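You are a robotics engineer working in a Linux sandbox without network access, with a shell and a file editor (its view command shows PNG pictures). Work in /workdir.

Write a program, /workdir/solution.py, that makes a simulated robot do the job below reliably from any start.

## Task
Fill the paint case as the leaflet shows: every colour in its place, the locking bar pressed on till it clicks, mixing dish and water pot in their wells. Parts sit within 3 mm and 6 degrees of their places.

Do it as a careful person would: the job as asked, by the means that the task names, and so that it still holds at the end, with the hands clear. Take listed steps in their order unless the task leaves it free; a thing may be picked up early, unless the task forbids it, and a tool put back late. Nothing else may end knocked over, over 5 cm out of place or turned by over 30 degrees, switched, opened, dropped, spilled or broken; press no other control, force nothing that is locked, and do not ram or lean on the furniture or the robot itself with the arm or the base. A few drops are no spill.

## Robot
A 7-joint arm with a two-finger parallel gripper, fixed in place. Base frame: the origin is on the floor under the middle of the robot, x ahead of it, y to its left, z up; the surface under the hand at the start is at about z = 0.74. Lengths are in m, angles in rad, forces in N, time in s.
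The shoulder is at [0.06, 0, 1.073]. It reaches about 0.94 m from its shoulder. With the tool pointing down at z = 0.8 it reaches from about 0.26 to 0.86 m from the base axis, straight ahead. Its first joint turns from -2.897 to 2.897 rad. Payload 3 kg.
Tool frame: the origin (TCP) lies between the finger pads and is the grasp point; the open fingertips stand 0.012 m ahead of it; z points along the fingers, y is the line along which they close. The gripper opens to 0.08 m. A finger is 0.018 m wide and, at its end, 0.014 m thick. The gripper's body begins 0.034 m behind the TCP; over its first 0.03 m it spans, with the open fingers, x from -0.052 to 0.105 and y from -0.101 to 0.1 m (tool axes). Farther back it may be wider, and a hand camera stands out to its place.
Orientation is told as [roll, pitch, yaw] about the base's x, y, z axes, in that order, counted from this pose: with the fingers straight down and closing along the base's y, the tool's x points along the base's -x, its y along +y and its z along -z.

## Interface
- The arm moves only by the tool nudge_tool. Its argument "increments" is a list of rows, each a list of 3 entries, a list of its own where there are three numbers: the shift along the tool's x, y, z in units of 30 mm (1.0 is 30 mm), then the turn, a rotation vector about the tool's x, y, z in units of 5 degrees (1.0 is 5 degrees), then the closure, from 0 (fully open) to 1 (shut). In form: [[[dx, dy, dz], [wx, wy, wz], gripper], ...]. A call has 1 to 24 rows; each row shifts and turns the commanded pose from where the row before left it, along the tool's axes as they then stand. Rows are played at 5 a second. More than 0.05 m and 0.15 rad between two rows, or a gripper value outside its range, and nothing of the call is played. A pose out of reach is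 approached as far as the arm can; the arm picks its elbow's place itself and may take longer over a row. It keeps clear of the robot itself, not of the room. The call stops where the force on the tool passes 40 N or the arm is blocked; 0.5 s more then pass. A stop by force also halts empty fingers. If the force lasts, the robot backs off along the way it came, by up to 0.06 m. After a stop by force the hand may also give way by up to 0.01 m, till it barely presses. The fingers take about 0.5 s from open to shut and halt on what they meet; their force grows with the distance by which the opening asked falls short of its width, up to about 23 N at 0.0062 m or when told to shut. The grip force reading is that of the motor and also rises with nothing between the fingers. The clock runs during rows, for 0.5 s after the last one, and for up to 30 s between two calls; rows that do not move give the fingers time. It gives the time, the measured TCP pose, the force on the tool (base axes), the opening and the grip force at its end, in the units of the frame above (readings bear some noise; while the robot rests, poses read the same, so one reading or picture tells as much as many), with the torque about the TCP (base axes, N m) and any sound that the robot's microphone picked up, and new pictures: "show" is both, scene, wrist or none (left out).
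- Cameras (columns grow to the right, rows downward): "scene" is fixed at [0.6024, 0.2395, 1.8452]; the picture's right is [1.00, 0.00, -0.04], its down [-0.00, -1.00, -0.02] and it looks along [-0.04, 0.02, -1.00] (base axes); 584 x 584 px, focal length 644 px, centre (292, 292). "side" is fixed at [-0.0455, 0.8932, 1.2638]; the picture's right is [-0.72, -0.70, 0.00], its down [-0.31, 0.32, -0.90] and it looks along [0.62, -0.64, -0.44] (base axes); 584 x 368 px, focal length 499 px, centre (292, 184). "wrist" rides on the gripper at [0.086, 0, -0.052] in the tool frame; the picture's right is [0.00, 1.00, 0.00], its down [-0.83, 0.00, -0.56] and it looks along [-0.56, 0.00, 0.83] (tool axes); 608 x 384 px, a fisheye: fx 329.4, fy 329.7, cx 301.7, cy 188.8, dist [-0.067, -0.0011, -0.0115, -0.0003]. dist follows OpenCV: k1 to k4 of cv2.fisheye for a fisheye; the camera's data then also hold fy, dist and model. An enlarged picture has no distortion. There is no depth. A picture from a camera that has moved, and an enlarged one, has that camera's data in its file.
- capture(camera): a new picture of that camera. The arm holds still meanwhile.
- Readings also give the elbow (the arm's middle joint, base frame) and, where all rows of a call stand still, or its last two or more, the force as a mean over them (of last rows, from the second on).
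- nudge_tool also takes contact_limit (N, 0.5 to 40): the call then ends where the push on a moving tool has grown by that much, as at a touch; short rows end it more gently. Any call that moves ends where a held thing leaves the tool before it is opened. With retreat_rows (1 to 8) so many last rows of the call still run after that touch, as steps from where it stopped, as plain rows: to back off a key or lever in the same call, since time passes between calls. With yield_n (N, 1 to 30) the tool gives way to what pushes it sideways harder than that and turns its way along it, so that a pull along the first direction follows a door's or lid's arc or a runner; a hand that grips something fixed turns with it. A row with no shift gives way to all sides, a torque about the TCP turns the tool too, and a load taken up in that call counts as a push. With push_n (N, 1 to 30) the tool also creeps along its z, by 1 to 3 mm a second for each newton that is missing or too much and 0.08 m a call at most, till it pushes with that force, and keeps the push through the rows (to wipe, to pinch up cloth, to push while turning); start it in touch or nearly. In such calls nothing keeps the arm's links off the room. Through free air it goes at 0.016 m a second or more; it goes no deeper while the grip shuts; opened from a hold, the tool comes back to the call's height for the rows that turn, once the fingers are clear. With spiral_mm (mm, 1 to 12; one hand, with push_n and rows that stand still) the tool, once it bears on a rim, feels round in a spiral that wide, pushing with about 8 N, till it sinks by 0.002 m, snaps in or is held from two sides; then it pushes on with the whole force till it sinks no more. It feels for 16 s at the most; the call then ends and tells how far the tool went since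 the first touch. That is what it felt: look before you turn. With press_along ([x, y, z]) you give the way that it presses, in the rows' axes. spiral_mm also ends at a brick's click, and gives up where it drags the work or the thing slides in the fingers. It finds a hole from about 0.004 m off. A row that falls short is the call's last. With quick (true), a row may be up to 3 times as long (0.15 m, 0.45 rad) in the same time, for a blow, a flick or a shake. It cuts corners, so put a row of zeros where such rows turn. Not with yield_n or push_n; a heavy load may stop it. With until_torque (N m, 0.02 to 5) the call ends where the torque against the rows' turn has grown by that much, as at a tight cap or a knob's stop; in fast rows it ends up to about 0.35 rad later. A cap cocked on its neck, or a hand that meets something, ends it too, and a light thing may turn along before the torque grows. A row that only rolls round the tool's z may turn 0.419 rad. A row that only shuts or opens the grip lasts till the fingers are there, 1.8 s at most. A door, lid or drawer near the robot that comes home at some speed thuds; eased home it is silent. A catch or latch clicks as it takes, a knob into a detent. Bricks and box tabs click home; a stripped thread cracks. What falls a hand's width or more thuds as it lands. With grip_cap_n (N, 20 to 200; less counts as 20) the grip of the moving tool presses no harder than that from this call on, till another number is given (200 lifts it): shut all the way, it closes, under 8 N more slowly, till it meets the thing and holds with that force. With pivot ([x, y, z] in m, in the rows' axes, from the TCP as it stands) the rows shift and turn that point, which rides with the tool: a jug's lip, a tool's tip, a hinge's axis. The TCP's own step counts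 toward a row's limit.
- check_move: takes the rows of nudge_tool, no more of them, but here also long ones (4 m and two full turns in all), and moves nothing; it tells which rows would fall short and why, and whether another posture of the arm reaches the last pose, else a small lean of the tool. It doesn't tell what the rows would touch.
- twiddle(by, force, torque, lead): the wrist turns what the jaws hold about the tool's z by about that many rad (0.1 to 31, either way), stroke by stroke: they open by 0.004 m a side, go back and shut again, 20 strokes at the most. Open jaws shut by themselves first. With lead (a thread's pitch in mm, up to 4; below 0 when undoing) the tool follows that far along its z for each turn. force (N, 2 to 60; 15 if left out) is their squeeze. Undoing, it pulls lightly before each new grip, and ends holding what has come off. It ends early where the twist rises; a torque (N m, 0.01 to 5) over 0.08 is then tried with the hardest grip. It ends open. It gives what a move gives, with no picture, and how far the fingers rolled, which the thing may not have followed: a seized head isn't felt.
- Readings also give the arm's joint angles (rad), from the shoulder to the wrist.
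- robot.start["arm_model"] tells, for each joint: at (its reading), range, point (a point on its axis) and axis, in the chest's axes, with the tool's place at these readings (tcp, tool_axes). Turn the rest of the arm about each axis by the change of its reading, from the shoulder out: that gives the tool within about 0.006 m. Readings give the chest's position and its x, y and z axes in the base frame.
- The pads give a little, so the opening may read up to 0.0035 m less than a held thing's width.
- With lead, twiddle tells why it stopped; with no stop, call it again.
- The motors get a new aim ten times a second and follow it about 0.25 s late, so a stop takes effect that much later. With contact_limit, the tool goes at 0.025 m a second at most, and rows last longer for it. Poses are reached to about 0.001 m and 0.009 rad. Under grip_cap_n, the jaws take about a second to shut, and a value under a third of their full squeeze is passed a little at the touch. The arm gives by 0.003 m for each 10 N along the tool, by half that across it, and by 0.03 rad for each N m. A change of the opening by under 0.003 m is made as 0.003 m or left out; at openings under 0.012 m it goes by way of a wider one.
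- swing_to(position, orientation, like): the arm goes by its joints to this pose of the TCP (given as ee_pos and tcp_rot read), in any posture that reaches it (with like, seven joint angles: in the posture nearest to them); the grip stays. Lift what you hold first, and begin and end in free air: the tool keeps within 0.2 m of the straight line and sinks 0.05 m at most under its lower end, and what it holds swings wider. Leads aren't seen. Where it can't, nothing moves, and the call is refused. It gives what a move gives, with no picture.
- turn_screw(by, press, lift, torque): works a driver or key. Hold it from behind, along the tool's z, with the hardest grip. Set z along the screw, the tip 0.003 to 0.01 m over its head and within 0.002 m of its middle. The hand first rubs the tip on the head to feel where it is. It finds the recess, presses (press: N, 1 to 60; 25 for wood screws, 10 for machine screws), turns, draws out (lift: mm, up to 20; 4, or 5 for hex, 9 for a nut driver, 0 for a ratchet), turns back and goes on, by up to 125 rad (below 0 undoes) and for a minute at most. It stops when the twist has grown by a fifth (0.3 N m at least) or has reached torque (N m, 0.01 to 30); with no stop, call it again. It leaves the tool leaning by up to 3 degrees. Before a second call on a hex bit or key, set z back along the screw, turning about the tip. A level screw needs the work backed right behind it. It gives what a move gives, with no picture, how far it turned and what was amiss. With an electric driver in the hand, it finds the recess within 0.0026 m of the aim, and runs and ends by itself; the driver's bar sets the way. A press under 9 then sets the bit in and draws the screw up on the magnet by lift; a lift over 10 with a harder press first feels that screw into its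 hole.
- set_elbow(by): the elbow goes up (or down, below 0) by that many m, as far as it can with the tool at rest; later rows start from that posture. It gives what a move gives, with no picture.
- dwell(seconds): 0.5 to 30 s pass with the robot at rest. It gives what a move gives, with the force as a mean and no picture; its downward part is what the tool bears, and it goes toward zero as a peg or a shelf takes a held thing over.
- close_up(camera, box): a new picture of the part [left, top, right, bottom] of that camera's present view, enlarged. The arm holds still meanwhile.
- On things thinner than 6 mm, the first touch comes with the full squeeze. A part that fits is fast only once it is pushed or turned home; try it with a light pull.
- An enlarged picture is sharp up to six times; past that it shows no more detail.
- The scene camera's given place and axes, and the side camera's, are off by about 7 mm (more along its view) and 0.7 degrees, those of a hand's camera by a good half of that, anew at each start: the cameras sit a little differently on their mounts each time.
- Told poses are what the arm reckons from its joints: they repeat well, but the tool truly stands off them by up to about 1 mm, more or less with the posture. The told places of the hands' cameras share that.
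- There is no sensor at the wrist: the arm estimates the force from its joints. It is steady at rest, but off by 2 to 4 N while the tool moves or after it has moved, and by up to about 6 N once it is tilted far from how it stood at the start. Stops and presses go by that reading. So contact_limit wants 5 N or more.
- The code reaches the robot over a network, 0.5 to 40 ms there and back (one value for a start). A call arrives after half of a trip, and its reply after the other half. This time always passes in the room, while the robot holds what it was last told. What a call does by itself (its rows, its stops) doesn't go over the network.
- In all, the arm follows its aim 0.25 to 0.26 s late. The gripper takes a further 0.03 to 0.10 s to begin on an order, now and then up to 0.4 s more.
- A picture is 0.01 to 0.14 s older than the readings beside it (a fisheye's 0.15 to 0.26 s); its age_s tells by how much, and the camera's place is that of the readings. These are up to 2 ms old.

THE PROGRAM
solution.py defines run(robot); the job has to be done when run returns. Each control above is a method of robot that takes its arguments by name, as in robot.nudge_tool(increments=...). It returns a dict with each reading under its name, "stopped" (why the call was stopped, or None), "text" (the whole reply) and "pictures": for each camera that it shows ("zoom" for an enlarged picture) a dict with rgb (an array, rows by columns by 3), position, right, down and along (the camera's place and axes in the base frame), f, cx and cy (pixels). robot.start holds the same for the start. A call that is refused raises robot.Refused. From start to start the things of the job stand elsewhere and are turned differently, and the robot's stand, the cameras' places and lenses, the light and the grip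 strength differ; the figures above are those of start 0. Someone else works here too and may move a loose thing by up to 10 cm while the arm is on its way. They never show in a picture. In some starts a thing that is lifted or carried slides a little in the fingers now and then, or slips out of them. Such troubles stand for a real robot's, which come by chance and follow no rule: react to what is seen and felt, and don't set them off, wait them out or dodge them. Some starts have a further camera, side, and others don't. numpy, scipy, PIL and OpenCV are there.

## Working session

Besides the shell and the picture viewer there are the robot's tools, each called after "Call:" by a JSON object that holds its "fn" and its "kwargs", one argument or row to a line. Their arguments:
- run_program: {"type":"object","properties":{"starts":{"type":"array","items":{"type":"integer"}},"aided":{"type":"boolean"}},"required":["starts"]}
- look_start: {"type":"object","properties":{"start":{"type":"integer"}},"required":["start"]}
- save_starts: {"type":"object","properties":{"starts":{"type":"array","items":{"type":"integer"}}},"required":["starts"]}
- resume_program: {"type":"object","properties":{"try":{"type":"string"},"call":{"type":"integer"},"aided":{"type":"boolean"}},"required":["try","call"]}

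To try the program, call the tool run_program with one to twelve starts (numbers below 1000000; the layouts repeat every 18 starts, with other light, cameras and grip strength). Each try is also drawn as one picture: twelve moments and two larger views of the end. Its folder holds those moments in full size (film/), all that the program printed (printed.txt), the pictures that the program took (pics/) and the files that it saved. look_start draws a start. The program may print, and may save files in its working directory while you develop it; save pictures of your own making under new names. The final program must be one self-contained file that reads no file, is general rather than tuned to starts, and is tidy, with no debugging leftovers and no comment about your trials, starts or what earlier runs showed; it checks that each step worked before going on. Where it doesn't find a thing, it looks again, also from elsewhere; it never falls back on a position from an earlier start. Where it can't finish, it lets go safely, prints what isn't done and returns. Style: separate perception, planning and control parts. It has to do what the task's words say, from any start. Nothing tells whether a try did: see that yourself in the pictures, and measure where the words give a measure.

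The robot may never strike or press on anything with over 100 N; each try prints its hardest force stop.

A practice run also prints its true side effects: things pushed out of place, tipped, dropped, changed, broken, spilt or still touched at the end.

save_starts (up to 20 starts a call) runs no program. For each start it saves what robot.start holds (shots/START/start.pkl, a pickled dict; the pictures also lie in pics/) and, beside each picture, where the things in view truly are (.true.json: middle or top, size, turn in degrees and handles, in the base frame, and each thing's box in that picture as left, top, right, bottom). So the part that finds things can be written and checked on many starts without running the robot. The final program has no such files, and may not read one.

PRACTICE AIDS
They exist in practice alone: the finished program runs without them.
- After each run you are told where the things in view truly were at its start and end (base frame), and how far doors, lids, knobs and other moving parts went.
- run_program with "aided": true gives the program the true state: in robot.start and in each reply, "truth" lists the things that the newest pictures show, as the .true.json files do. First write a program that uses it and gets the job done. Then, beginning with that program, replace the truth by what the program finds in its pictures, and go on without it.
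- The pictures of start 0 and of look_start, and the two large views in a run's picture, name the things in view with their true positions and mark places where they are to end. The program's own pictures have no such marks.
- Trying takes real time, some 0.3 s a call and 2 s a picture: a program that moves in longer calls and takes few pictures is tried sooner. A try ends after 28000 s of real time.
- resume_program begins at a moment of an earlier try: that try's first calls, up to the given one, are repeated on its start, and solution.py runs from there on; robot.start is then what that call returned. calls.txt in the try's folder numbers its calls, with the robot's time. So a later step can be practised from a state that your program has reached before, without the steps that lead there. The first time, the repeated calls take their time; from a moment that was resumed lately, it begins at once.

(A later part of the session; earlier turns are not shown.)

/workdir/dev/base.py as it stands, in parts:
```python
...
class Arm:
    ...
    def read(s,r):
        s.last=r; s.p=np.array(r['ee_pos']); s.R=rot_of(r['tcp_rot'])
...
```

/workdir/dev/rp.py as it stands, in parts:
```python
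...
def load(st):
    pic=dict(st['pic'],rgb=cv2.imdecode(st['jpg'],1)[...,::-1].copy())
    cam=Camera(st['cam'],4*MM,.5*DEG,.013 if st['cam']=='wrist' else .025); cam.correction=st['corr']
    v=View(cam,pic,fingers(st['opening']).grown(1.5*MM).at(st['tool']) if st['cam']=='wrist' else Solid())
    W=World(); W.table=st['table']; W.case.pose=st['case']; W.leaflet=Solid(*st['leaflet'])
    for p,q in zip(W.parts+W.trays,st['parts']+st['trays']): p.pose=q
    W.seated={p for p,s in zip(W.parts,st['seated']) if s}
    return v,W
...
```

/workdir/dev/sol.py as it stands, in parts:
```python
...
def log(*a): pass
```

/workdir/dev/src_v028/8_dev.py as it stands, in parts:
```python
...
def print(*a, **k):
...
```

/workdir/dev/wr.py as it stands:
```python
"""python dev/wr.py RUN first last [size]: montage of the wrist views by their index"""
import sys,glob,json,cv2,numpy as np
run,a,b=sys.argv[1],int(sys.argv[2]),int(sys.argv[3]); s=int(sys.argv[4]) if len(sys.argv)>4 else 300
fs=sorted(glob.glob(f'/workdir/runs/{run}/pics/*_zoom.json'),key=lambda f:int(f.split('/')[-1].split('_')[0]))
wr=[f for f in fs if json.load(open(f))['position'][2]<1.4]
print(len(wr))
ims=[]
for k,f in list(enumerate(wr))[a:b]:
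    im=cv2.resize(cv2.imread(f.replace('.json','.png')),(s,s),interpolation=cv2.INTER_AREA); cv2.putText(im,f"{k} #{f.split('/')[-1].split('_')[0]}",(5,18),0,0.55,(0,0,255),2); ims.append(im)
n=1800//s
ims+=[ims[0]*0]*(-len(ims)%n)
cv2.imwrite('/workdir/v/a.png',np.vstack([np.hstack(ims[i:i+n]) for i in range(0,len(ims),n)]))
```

```bash
cd /workdir && cat > dev/meas.py <<'EOF'
import numpy as np,sys
# per line: start, then case x y yaw, then 15 x (x y z yaw) in the order of the reply
seats=[(u,v) for v in(-11,-61) for u in range(-100,101,40)]+[(-45,53),(90,53),(0,-36)]
zs=[.754]*13+[.771,.773]
for line in sys.stdin:
    a=np.array(line.split(),float); s,(cx,cy,cyaw),p=int(a[0]),a[1:4],a[4:].reshape(15,4)
    # the case's turn is told in whole degrees, so refine it from the row of pans
    best=None
    for d in np.linspace(-.5,.5,11):
        t=np.radians(cyaw+d); R=np.array([[np.cos(t),-np.sin(t)],[np.sin(t),np.cos(t)]])
        e=np.linalg.norm((p[:,:2]-[cx,cy])@R*1e3-seats,axis=1)
        if d==0 or abs(d)<1e-9: raw=e.max()
    ang=np.abs((p[:,3]-cyaw+90)%180-90); ang[13]=0
    print(s,'worst %.1f mm'%raw,'dz %.0f mm'%(np.abs(p[:,2]-zs).max()*1e3),'turn %d deg'%ang.max())
EOF
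python dev/meas.py <<'EOF'
100 .593 .405 -41 .511 .463 .754 139 .541 .437 .754 139 .571 .409 .754 139 .601 .382 .754 -41 .631 .356 .754 139 .662 .33 .754 -41 .478 .425 .754 -41 .508 .399 .754 -41 .538 .373 .754 138 .568 .345 .754 -42 .598 .319 .754 -42 .628 .293 .754 138 .595 .475 .754 -41 .696 .385 .771 -51 .57 .378 .773 -41
101 .62 .22 -90 .609 .319 .754 90 .609 .28 .754 -90 .608 .24 .754 90 .609 .199 .754 -90 .608 .159 .754 -90 .608 .12 .754 -90 .559 .32 .754 90 .559 .28 .754 -90 .559 .24 .754 -90 .558 .2 .754 -90 .559 .16 .754 -90 .559 .12 .754 -90 .673 .264 .754 -90 .672 .13 .771 133 .584 .22 .773 -90
102 .526 .484 -44 .447 .546 .754 136 .476 .518 .754 -44 .505 .49 .754 136 .533 .462 .754 -44 .562 .434 .754 136 .591 .407 .754 -44 .412 .51 .754 -44 .44 .482 .754 136 .469 .454 .754 -44 .498 .426 .754 -44 .527 .399 .754 -44 .555 .37 .754 -44 .53 .553 .754 -44 .628 .459 .771 -50 .501 .458 .773 -44
103 .615 .22 -91 .607 .32 .754 -91 .606 .28 .754 88 .605 .24 .754 -91 .604 .2 .754 -92 .603 .16 .754 -91 .602 .12 .754 -92 .557 .321 .754 -91 .556 .281 .754 89 .555 .241 .754 -91 .554 .202 .754 89 .553 .161 .754 -90 .552 .121 .754 -92 .669 .263 .754 -92 .667 .128 .771 -84 .579 .22 .773 -91
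104 .661 .123 -87 .644 .222 .754 93 .647 .182 .754 -87 .649 .143 .754 -87 .651 .102 .754 -86 .653 .062 .754 -87 .656 .022 .754 -87 .594 .219 .754 -87 .596 .18 .754 -87 .598 .139 .754 -87 .601 .1 .754 93 .604 .059 .754 -87 .606 .019 .754 93 .711 .171 .754 -86 .719 .037 .771 84 .625 .121 .773 -87
105 .644 .113 -90 .633 .213 .754 90 .633 .173 .754 90 .633 .133 .754 -90 .632 .093 .754 90 .632 .053 .754 -89 .632 .013 .754 90 .583 .213 .754 -90 .583 .173 .754 -90 .582 .133 .754 -90 .582 .093 .754 -89 .582 .053 .754 -89 .582 .013 .754 90 .696 .158 .754 -90 .697 .023 .771 -84 .608 .113 .773 -90
106 .62 .17 -90 .609 .27 .754 -90 .609 .23 .754 90 .609 .19 .754 90 .609 .15 .754 -90 .609 .11 .754 91 .609 .07 .754 90 .559 .27 .754 90 .559 .23 .754 90 .559 .19 .754 -90 .559 .15 .754 90 .559 .11 .754 -90 .559 .07 .754 -90 .673 .214 .754 -90 .672 .08 .771 -93 .584 .17 .773 90
107 .656 .123 -93 .65 .223 .754 87 .648 .183 .754 -93 .646 .143 .754 -93 .644 .104 .754 -93 .642 .064 .754 -93 .64 .023 .754 -93 .6 .226 .754 -93 .598 .186 .754 87 .596 .146 .754 -92 .594 .106 .754 -93 .592 .066 .754 -93 .59 .027 .754 -93 .711 .165 .754 -93 .705 .03 .771 -93 .62 .125 .773 87
108 .62 .27 -90 .609 .37 .754 -90 .609 .329 .754 90 .609 .29 .754 -90 .609 .249 .754 -90 .609 .21 .754 -90 .609 .169 .754 -90 .559 .369 .754 90 .559 .329 .754 -90 .559 .289 .754 -90 .559 .249 .754 -90 .559 .21 .754 -89 .559 .169 .754 90 .672 .314 .754 -90 .673 .179 .771 -101 .584 .27 .773 -90
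109 .72 .12 -90 .709 .219 .754 90 .709 .179 .754 -90 .709 .139 .754 90 .709 .099 .754 -90 .709 .06 .754 90 .709 .02 .754 90 .659 .219 .754 90 .659 .179 .754 -90 .659 .139 .754 -90 .659 .099 .754 90 .659 .06 .754 -90 .659 .019 .754 -90 .773 .164 .754 -90 .773 .03 .771 -89 .684 .12 .773 -90
110 .661 .166 -91 .651 .265 .754 -91 .651 .226 .754 -91 .65 .186 .754 89 .649 .146 .754 89 .648 .106 .754 89 .648 .066 .754 -91 .601 .266 .754 -91 .601 .227 .754 89 .6 .187 .754 -91 .599 .147 .754 89 .598 .107 .754 -90 .598 .066 .754 -91 .714 .209 .754 -91 .712 .074 .771 173 .625 .166 .773 -91
111 .701 .118 -90 .691 .218 .754 89 .69 .177 .754 89 .69 .137 .754 -90 .69 .098 .754 90 .69 .058 .754 -90 .689 .017 .754 90 .64 .218 .754 90 .64 .178 .754 89 .641 .138 .754 -90 .64 .098 .754 90 .64 .058 .754 -89 .639 .018 .754 90 .754 .163 .754 -90 .754 .027 .771 -93 .665 .118 .773 -90
EOF
cat > dev/rows.py <<'EOF'
"""python dev/rows.py RUN... : last scene close-up of each run, enlarged"""
import sys,glob,json,cv2,numpy as np
ims=[]
for run in sys.argv[1:]:
    fs=sorted(glob.glob(f'/workdir/runs/{run}/pics/*_zoom.png'),key=lambda f:int(f.split('/')[-1].split('_')[0]))
    im=cv2.resize(cv2.imread(fs[-2]),(480,480),interpolation=cv2.INTER_AREA); cv2.putText(im,run,(5,20),0,0.6,(0,0,255),2); ims.append(im)
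ims+=[ims[0]*0]*(-len(ims)%4)
cv2.imwrite('/workdir/v/b.png',np.vstack([np.hstack(ims[i:i+4]) for i in range(0,len(ims),4)]))
EOF
python dev/rows.py 029_start105 029_start106 029_start107 029_start108 029_start109 029_start110 029_start111; python dev/wr.py 029_start109 4 34
```

```text
100 worst 1.6 mm dz 0 mm turn 1 deg
101 worst 1.4 mm dz 0 mm turn 0 deg
102 worst 1.0 mm dz 0 mm turn 0 deg
103 worst 1.3 mm dz 0 mm turn 1 deg
104 worst 1.3 mm dz 0 mm turn 1 deg
105 worst 1.0 mm dz 0 mm turn 1 deg
106 worst 1.0 mm dz 0 mm turn 1 deg
107 worst 0.9 mm dz 0 mm turn 1 deg
108 worst 1.4 mm dz 0 mm turn 1 deg
109 worst 1.0 mm dz 0 mm turn 0 deg
110 worst 1.4 mm dz 0 mm turn 1 deg
111 worst 1.4 mm dz 0 mm turn 1 deg
111
```

View /workdir/v/b.png

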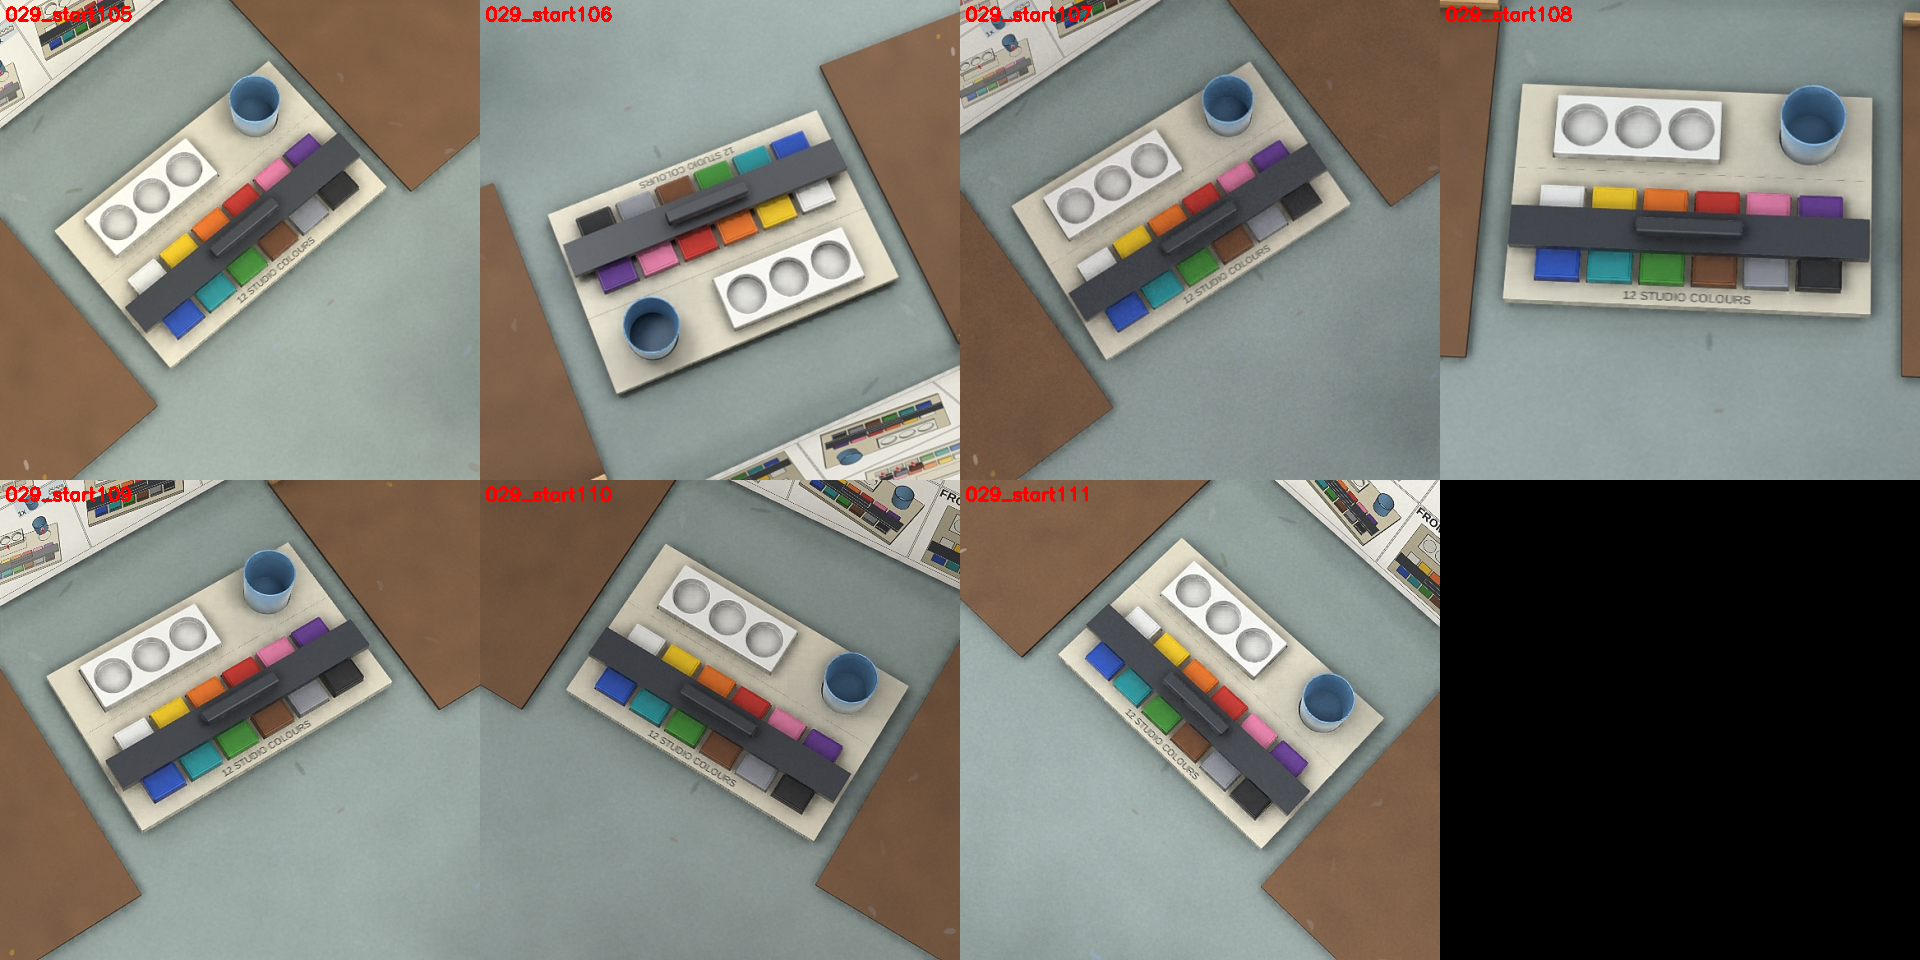

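View /workdir/v/a.png

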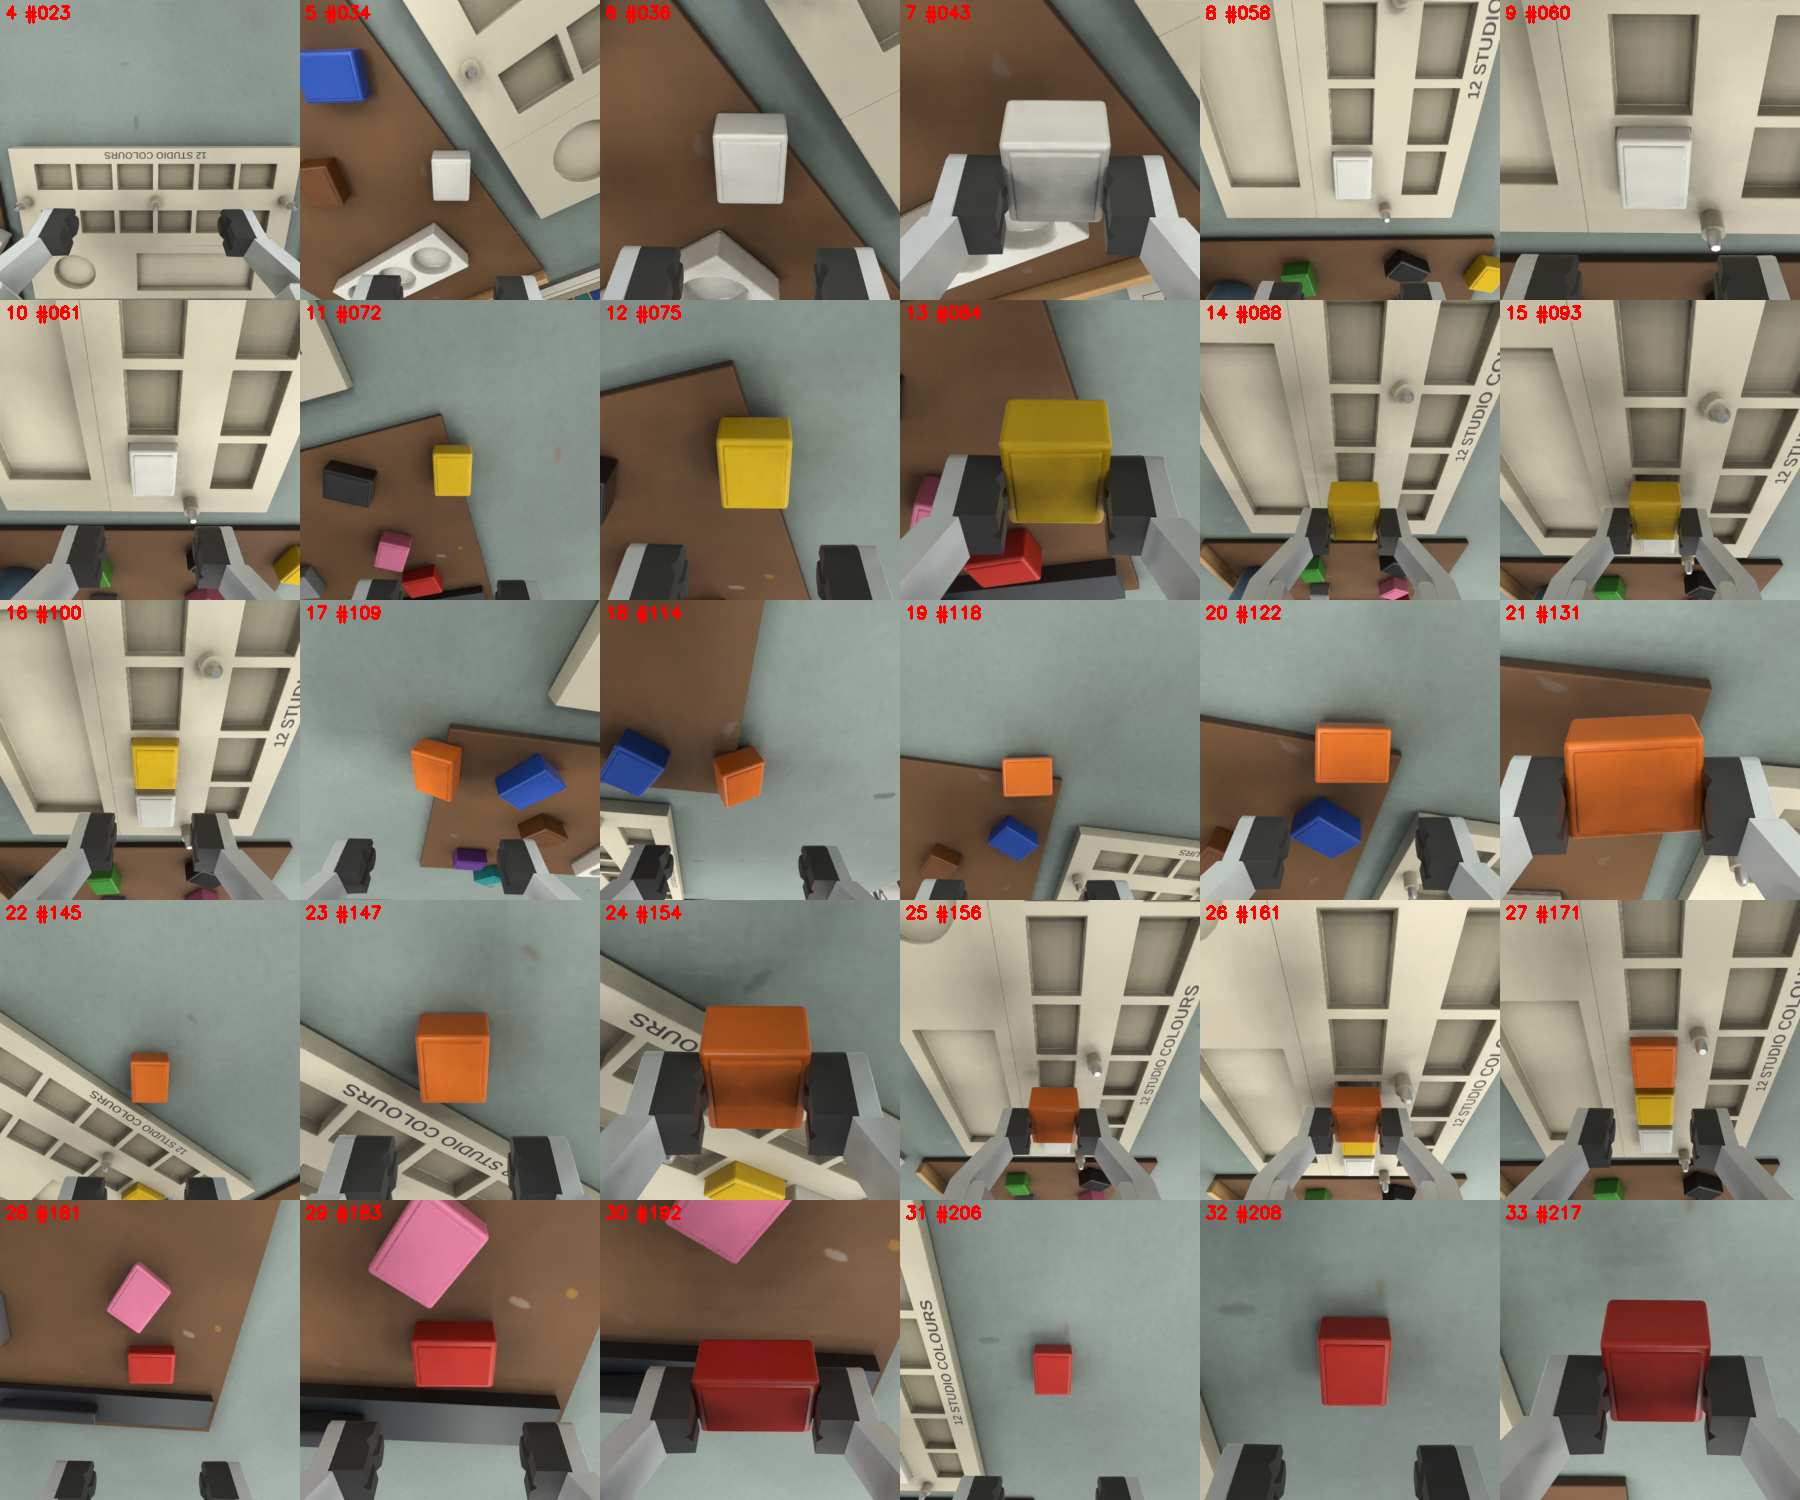

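```bash
cd /workdir && cat > dev/ab.py <<'EOF'
"""list, for a final-build run, the wrist views in each cycle (a cycle starts with a survey)"""
import sys,glob,json
run=sys.argv[1]
fs=sorted(glob.glob(f'/workdir/runs/{run}/pics/*_zoom.json'),key=lambda f:int(f.split('/')[-1].split('_')[0]))
cyc=[];prev=False;k=0
for f in fs:
    w=json.load(open(f))['position'][2]<1.4
    if not w and (prev or not cyc): cyc.append([])
    if w: cyc[-1].append(k); k+=1
    prev=w
lines=open(f'/workdir/runs/{run}/printed.txt').read().splitlines()
for c,l in zip(cyc[1:],lines): print(c[:1],len(c),l[:70])
EOF
for r in 028_start102 029_start105 029_start107 029_start108 029_start109 029_start110 029_start111; do echo $r; python dev/ab.py $r | grep -v ": seated$"; done
```

```text
028_start102
[35] 5 purple pan: set down on the table
[88] 4 mixing dish: the case is not where it was
[] 0 The case is filled and the bar has clicked.
029_start105
[5] 3 white pan: the arm did not arrive (stopped in row 19: the held thing l
[64] 3 brown pan: set down on the table
[79] 3 black pan: set down on the table
[88] 2 locking bar: it is not where it was
[98] 3 mixing dish: the arm did not arrive (stopped in row 6: the held thing 
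[] 0 The case is filled and the bar has clicked.
029_start107
[77] 2 locking bar: it is not where it was
[] 0 The case is filled and the bar has clicked.
029_start108
[10] 2 yellow pan: it is not where it was
[78] 3 locking bar: set down on the table
[] 0 The case is filled and the bar has clicked.
029_start109
[5] 3 white pan: the arm did not arrive (stopped in row 13: the held thing l
[17] 5 orange pan: the arm did not arrive (stopped in row 9: the held thing l
[28] 3 red pan: set down on the table
[75] 3 grey pan: the arm did not arrive (stopped in row 6: the held thing lef
[78] 3 grey pan: set down on the table
[] 0 The case is filled and the bar has clicked.
029_start110
[5] 2 white pan: it is not where it was
[37] 4 purple pan: set down on the table
[71] 4 grey pan: set down on the table
[81] 5 black pan: the case is not where it was
[92] 2 locking bar: it is not in the fingers
[106] 4 water pot: the case is not where it was
[] 0 The case is filled and the bar has clicked.
029_start111
[17] 2 orange pan: it is not where it was
[25] 3 red pan: set down on the table
[84] 4 locking bar: set down on the table
[] 0 The case is filled and the bar has clicked.
```

```bash
cd /workdir && cat > dev/mix.py <<'EOF'
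"""python dev/mix.py SIZE RUN:i,j,k ... : chosen wrist views; sN = the scene close-up N pictures before"""
import sys,glob,json,cv2,numpy as np
s=int(sys.argv[1]); ims=[]
for arg in sys.argv[2:]:
    run,ks=arg.split(':')
    fs=sorted(glob.glob(f'/workdir/runs/{run}/pics/*_zoom.json'),key=lambda f:int(f.split('/')[-1].split('_')[0]))
    wr=[f for f in fs if json.load(open(f))['position'][2]<1.4]
    for k in ks.split(','):
        if 's' in k: k,n=k.split('s'); f=fs[fs.index(wr[int(k)])-int(n)]
        else: f=wr[int(k)]
        im=cv2.resize(cv2.imread(f.replace('.json','.png')),(s,s),interpolation=cv2.INTER_AREA); cv2.putText(im,f"{run[-3:]} {k} #{f.split('/')[-1].split('_')[0]}",(5,18),0,0.55,(0,0,255),2); ims.append(im)
n=1800//s
ims+=[ims[0]*0]*(-len(ims)%n)
cv2.imwrite('/workdir/v/a.png',np.vstack([np.hstack(ims[i:i+n]) for i in range(0,len(ims),n)]))
EOF
python dev/mix.py 300 029_start105:88s4,88,89,90s4,90,91 029_start107:77s4,77,78,79s4,79,80 029_start108:10s4,10,11,12s4,12,13 029_start110:5s4,5,6,7s4,7,8 029_start111:17s4,17,18,19s4,19,20
```

```text
(no output)
```

View /workdir/v/a.png

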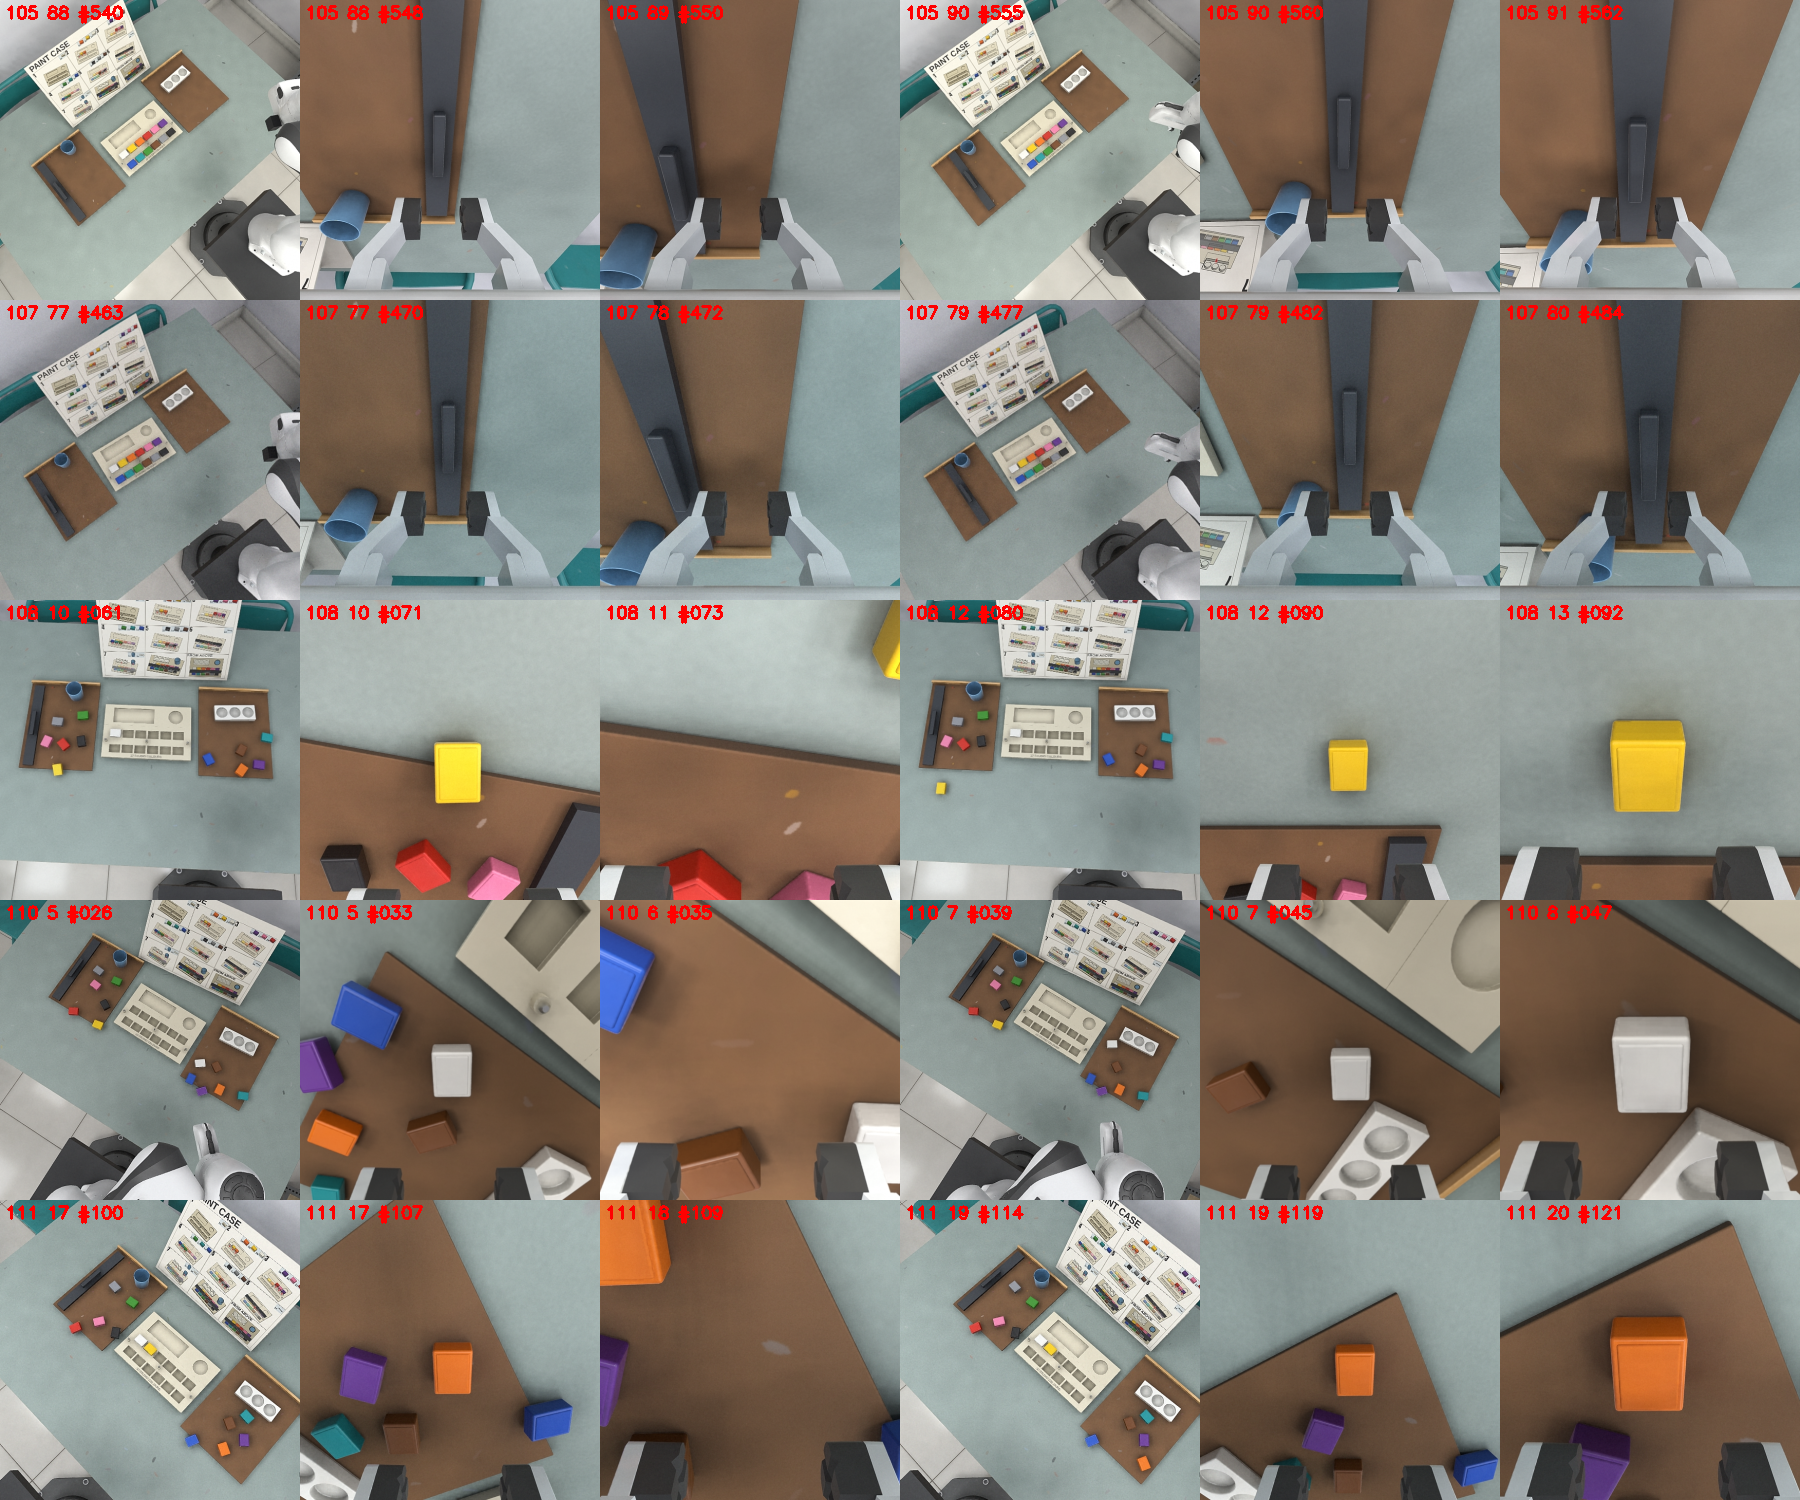

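```bash
cd /workdir && python dev/mix.py 300 028_start102:88,89,90,91,92s2,92 029_start110:82,83,84,85,86s2,86 029_start110:106,107,108,109,110s2,110 029_start109:77,78,79,80,81,86 029_start105:7,8,9,11,12,13; grep -c . runs/029_start110/calls.txt
```

```text
660
```

View /workdir/v/a.png

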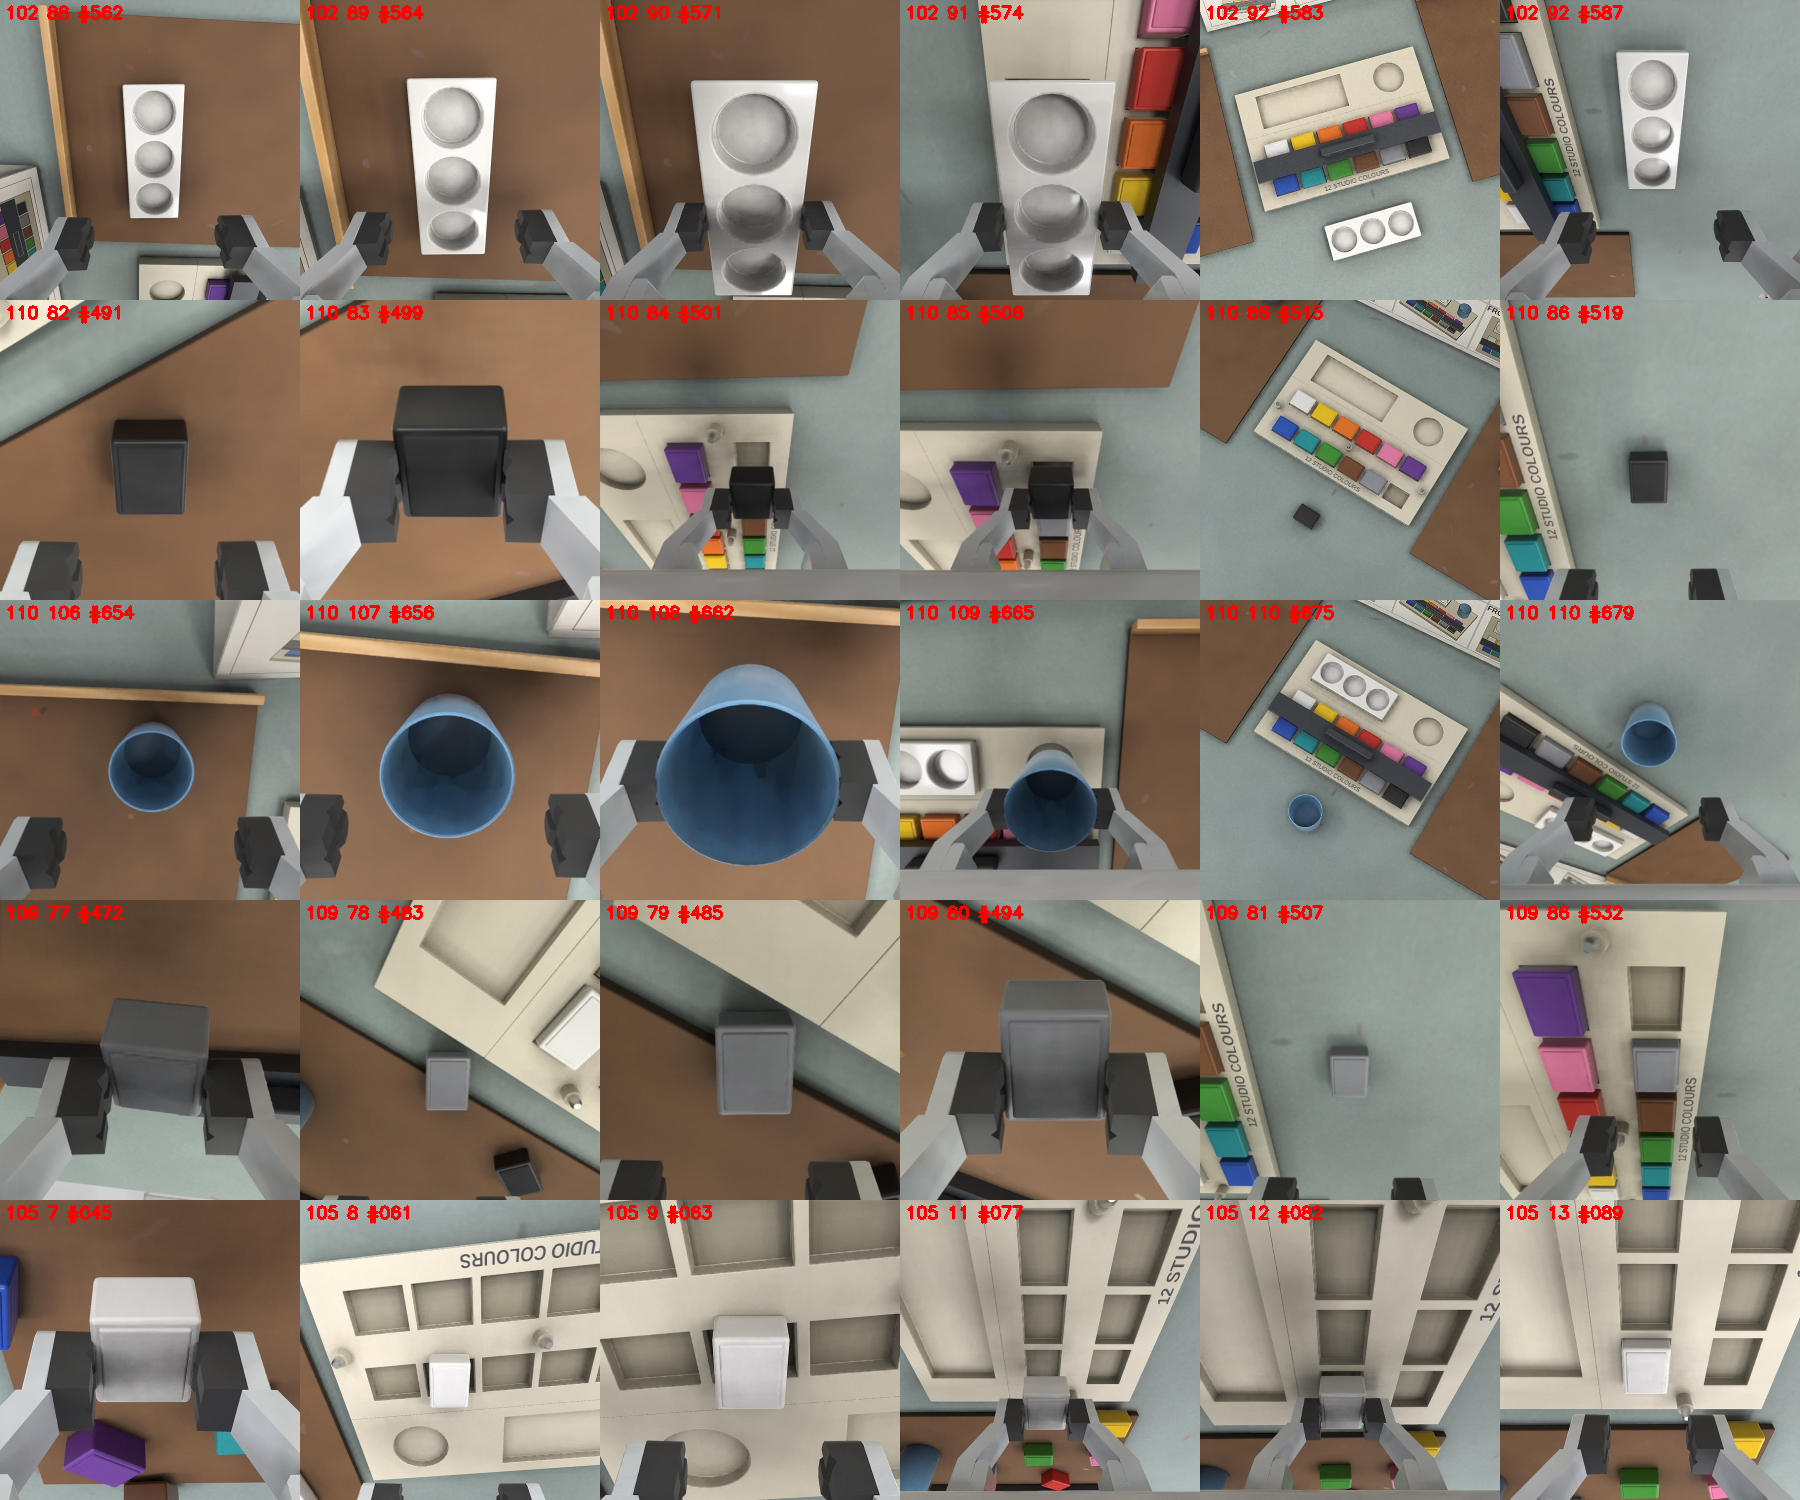

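```bash
cd /workdir && grep -n "def measure_case" -A16 src/7_job.py; sed -n 1,124p src/8_dev.py; ls runs | tr '\n' ' '; grep -h "case" runs/027_*/log.txt | head -5
```

```text
155:    def measure_case(self, view):
156-        case = self.world.case
157-        blockers = self.world.blockers(case)
158-        frame, backing = refine(CASE, case.pose, [view], blockers, doubt_of(3, 1, 1.5), mm(4, 3, 2, 1, 1))
159-        if backing < SURE + 0.1:
160-            guess = search(CASE, case.pose, [view], doubt_of(4, 0, 2))
161-            shifted = refine(CASE, guess, [view], blockers, doubt_of(3, 1, 1.5), mm(3, 2, 1, 1))
162-            frame, backing = max((frame, backing), shifted, key=by_support)
163-        log('case', step_between(case.pose, frame), backing)
164-        if backing < SURE:
165-            raise Trouble('the case is not where it was')
166-        self.world.move_case(frame)
167-
168-    # ------------------------------------------------------------------ handling
169-
170-    def measure_loose(self, part, views):
171-        """Fit a part that lies under the hand to the wrist camera's views; the last one counts most."""


def log(*items):
    def show(x):
        if isinstance(x, np.ndarray) and x.shape == (6,):
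            return '[%.1f %.1f %.1f | %.1f %.1f %.1f]' % (*x[:3] / MM, *x[3:] / DEG)
        if isinstance(x, np.ndarray):
            return str(x.round(1))
        return '%.4g' % x if isinstance(x, (float, np.floating)) else str(x)
    with open('log.txt', 'a') as f:
        print(*map(show, items), file=f)


_print = print


def print(*a, **k):
    if k:
        _print(*a, **k)
    else:
        log('>>', *a)
        if 'seated' not in a[0]:
            _print(*a)


_pic = Eyes._picture
_count = itertools.count()


def _logged(self, camera, frame, points):
    import pickle
    p = _pic(self, camera, frame, points)
    n = next(_count)
    j = _jobs[0]
    w = j.world
    state = dict(pic={k: v for k, v in p.items() if k != 'rgb'}, jpg=cv2.imencode('.png', p['rgb'][..., ::-1], [cv2.IMWRITE_PNG_COMPRESSION, 1])[1], cam=camera.name, corr=camera.correction, tool=self.arm.tool,
                 opening=self.arm.opening, table=w.table, case=w.case.pose, parts=[q.pose for q in w.parts], trays=[q.pose for q in w.trays],
                 seated=[q in w.seated for q in w.parts], hold=j.hold if j.grasp else None, held=j.grasp.part.name if j.grasp else None,
                 leaflet=(w.leaflet.frames, w.leaflet.halves), truth=self.arm.reading.get('truth'), clock=self.arm.reading['clock'])
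    with open('views.pkl', 'ab') as f:
        pickle.dump(state, f)
    if camera.name == 'wrist':
        log('  pic', n)
    return p


Eyes._picture = _logged
_jobs = []
_init = Job.__init__
Job.__init__ = lambda self, robot: (_init(self, robot), _jobs.append(self))[0]


_run = run
STATE = None


def _set_up(self, place):
    w = self.world
    self.eyes.scene.correction, self.eyes.wrist.correction = np.array(STATE['scene']), np.array(STATE['wrist'])
    w.table = STATE['table']
    w.seated = {p for p, s in zip(w.parts, STATE['seated']) if s}
    w.move_case(np.array(STATE['case']))


if STATE:
    Job.set_up = _set_up


def run(robot):
    if 'wrist' not in robot.start.get('pictures', {}):
        robot.start = robot.nudge_tool(increments=[[[0, 0, 0], [0, 0, 0], 0.0]] * 3, show='both')
    _run(robot)


ONLY = []
if ONLY:
    Job.left_to_do = lambda self: [p for p in self.world.parts if p not in self.world.seated and any(o in p.name for o in ONLY)]
    TRIES_PER_PART = 6

_truth = {}
_zoom = Eyes._picture


def _with_truth(self, camera, frame, points):
    if not hasattr(self, 'wrapped'):
        self.wrapped = real = self.robot

        class Spy:
            def close_up(_, **k):
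                r = real.close_up(**k)
                _truth.update({t['name']: t for t in r.get('truth') or []})
                return r
        self.robot = Spy()
    p = _zoom(self, camera, frame, points)
    j = _jobs[0]
    if _truth and camera.name == 'wrist' and j.world.table:
        q = j.left_to_do()[0]
        t, c = _truth.get(q.name.replace(' pan', ' paint pan')), _truth['paint case']
        if t:
            log('    TRUE', apply(inv(pose([*c['centre'][:2], .753], c['yaw'] * DEG) @ q.seat), np.array([t['centre']]))[0] / MM, t['yaw'] - c['yaw'], t['tilt'], t['foot_top_z'])
    return p


Eyes._picture = _with_truth


DROP = 0.0
if DROP:
    _rng = np.random.default_rng()
    _order = Arm._order

    def _dropping(self, control, **k):
        j = _jobs[0] if _jobs else None
        rows = k.get('increments')
        if j and j.grasp and rows and len(k) == 1 and self.closure == 1 and len(rows) > 7 and self.opening > 0.005 \
                and sum(np.hypot(*r[0][:2]) for r in rows) > 2 and _rng.random() < DROP * (1 if j.grasp.part.shape is PAN else 1.3):
            at = int(_rng.integers(max(1, len(rows) - 9), len(rows) - 3))
            rows = [r if i < at else [r[0], r[1], float(1 - (self.opening + 0.008) / 0.08)] for i, r in enumerate(rows)][:at + 4]
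            _order(self, control, increments=rows)
            _order(self, control, increments=[[[0, 0, 0], [0, 0, 0], 1.0]] * 3)
            self.reading['stopped'] = 'DROPPED ' + j.grasp.part.name
            return
        _order(self, control, **k)
    Arm._order = _dropping
002_start9 003_start0 004_start0 005_start16 006_start0 006_start10 006_start3 006_start6 006_start7 006_start8 007_start19 007_start20 007_start22 007_start23 007_start27 007_start29 007_start30 007_start31 007_start32 007_start33 007_start34 007_start35 008_start7 009_start7 010_start3 010_start7 011_start0 011_start1 011_start2 011_start3 011_start4 011_start5 012_start0 012_start1 012_start2 012_start3 012_start4 012_start5 013_start4 013_start5 014_start0 014_start4 014_start5 014_start6 014_start8 014_start9 015_start10 015_start11 015_start12 015_start13 015_start14 015_start15 015_start16 015_start17 015_start7 015_start8 016_start1 016_start2 016_start3 016_start9 017_start3 018_start9 019_start9 020_start1 021_start2 022_start1 023_start1 023_start12 023_start4 023_start9 024_start4 025_start1 026_start12 027_start11 027_start14 027_start17 027_start2 027_start7 028_start100 028_start101 028_start102 028_start103 028_start104 029_start105 029_start106 029_start107 029_start108 029_start109 029_start110 029_start111 >> white pan: the views of the case do not agree
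case [-0.2 -0.0 0.2 | 0.0 0.0 0.0] 0.9569
case [-0.1 -0.1 -0.1 | 0.0 0.0 0.0] 0.9785
case [0.1 0.2 0.1 | 0.0 0.0 0.0] 0.984
case [-0.2 -0.2 0.2 | 0.0 -0.0 0.0] 0.947
```

```bash
cd /workdir && python - <<'EOF'
import glob,re,numpy as np
rows=[]
for f in glob.glob('runs/015_*/log.txt')+glob.glob('runs/02[37]_*/log.txt'):
    L=open(f).read().splitlines()
    for i,l in enumerate(L):
        if l.startswith('case ['):
            v=list(map(float,re.findall(r'-?[\d.]+',l)))
            nxt=next((m for m in L[i:] if m.startswith('>>')),'')
            rows.append((v[-1],np.hypot(v[0],v[1]),v[2],v[5],f[5:16],nxt[:40]))
rows.sort()
print(len(rows),np.percentile([r[0] for r in rows],[1,5,25,50]))
for r in rows[:30]: print('%.2f %.1f %.1f %.1f'%r[:4],*r[4:])
print()
for r in sorted(rows,key=lambda r:-r[1])[:12]: print('%.2f %.1f %.1f %.1f'%r[:4],*r[4:])
EOF
```

```text
811 [0.7992 0.8516 0.9043 0.9394]
0.74 0.1 0.6 0.0 015_start15 >> purple pan: seated
0.77 0.1 -0.1 -0.0 015_start15 >> yellow pan: seated
0.77 0.6 0.6 0.0 027_start14 >> water pot: seated
0.77 0.4 -0.4 -0.2 015_start11 >> mixing dish: seated
0.77 0.4 -0.7 -0.1 015_start12 >> water pot: seated
0.77 0.9 -0.3 -0.2 027_start11 >> water pot: seated
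0.78 0.6 0.9 0.0 027_start14 >> water pot: seated
0.78 0.5 -0.5 -0.1 023_start9/ >> green pan: seated
0.80 0.4 -0.0 0.0 015_start10 >> white pan: seated
0.80 0.3 0.4 -0.0 015_start15 >> grey pan: seated
0.81 1.6 0.2 -0.7 015_start12 >> water pot: seated
0.81 1.0 0.0 -0.1 015_start10 >> teal pan: seated
0.81 0.1 0.2 0.1 023_start9/ >> brown pan: seated
0.82 0.3 -0.4 0.0 023_start9/ >> grey pan: seated
0.82 0.4 0.0 0.0 015_start14 >> locking bar: seated
0.82 0.6 -1.0 0.1 027_start7/ >> water pot: seated
0.82 0.6 0.4 -0.4 015_start7/ >> mixing dish: it does not sit in its p
0.82 0.6 -0.1 -0.0 023_start4/ >> brown pan: seated
0.82 0.9 0.7 -0.1 027_start14 >> mixing dish: seated
0.83 0.4 -0.0 -0.0 027_start14 >> locking bar: seated
0.83 0.3 0.3 0.0 015_start17 >> black pan: seated
0.83 0.9 -0.6 -0.0 015_start12 >> black pan: seated
0.83 0.5 -0.1 0.0 015_start17 >> brown pan: seated
0.83 1.3 0.3 -0.1 023_start9/ >> locking bar: seated
0.83 1.3 0.8 0.0 023_start9/ >> black pan: seated
0.83 1.1 0.8 -0.0 023_start9/ >> grey pan: seated
0.84 2.1 -0.4 -0.2 023_start9/ >> locking bar: seated
0.84 0.3 -0.2 0.1 023_start9/ >> black pan: seated
0.84 0.5 -0.2 0.0 027_start7/ >> mixing dish: seated
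0.84 0.6 -0.0 0.0 015_start7/ >> black pan: seated

0.88 3.4 0.0 -0.4 023_start4/ >> purple pan: seated
0.86 2.5 -0.2 0.4 015_start7/ >> green pan: seated
0.84 2.1 -0.4 -0.2 023_start9/ >> locking bar: seated
0.88 2.0 -0.0 0.9 015_start12 >> water pot: seated
0.88 1.8 0.2 -0.1 015_start17 >> locking bar: seated
0.97 1.7 0.4 -0.1 015_start17 >> mixing dish: seated
0.81 1.6 0.2 -0.7 015_start12 >> water pot: seated
0.96 1.6 0.2 0.0 023_start1/ >> orange pan: seated
0.87 1.6 -0.9 -0.1 015_start15 >> pink pan: seated
0.85 1.5 -0.0 0.1 015_start17 >> locking bar: seated
0.93 1.5 0.3 0.0 015_start12 >> locking bar: seated
0.93 1.4 0.3 0.1 015_start12 >> blue pan: the arm did not arrive (sto
```

```bash
cd /workdir && cp solution.py dev/final_028.py && cat dev/build.sh && sh dev/build.sh
```

```text
#!/bin/sh
cd /workdir; cat src/*.py > solution.py; (cat src/[1-7]*.py; echo "def log(*a): pass") > dev/sol.py
```

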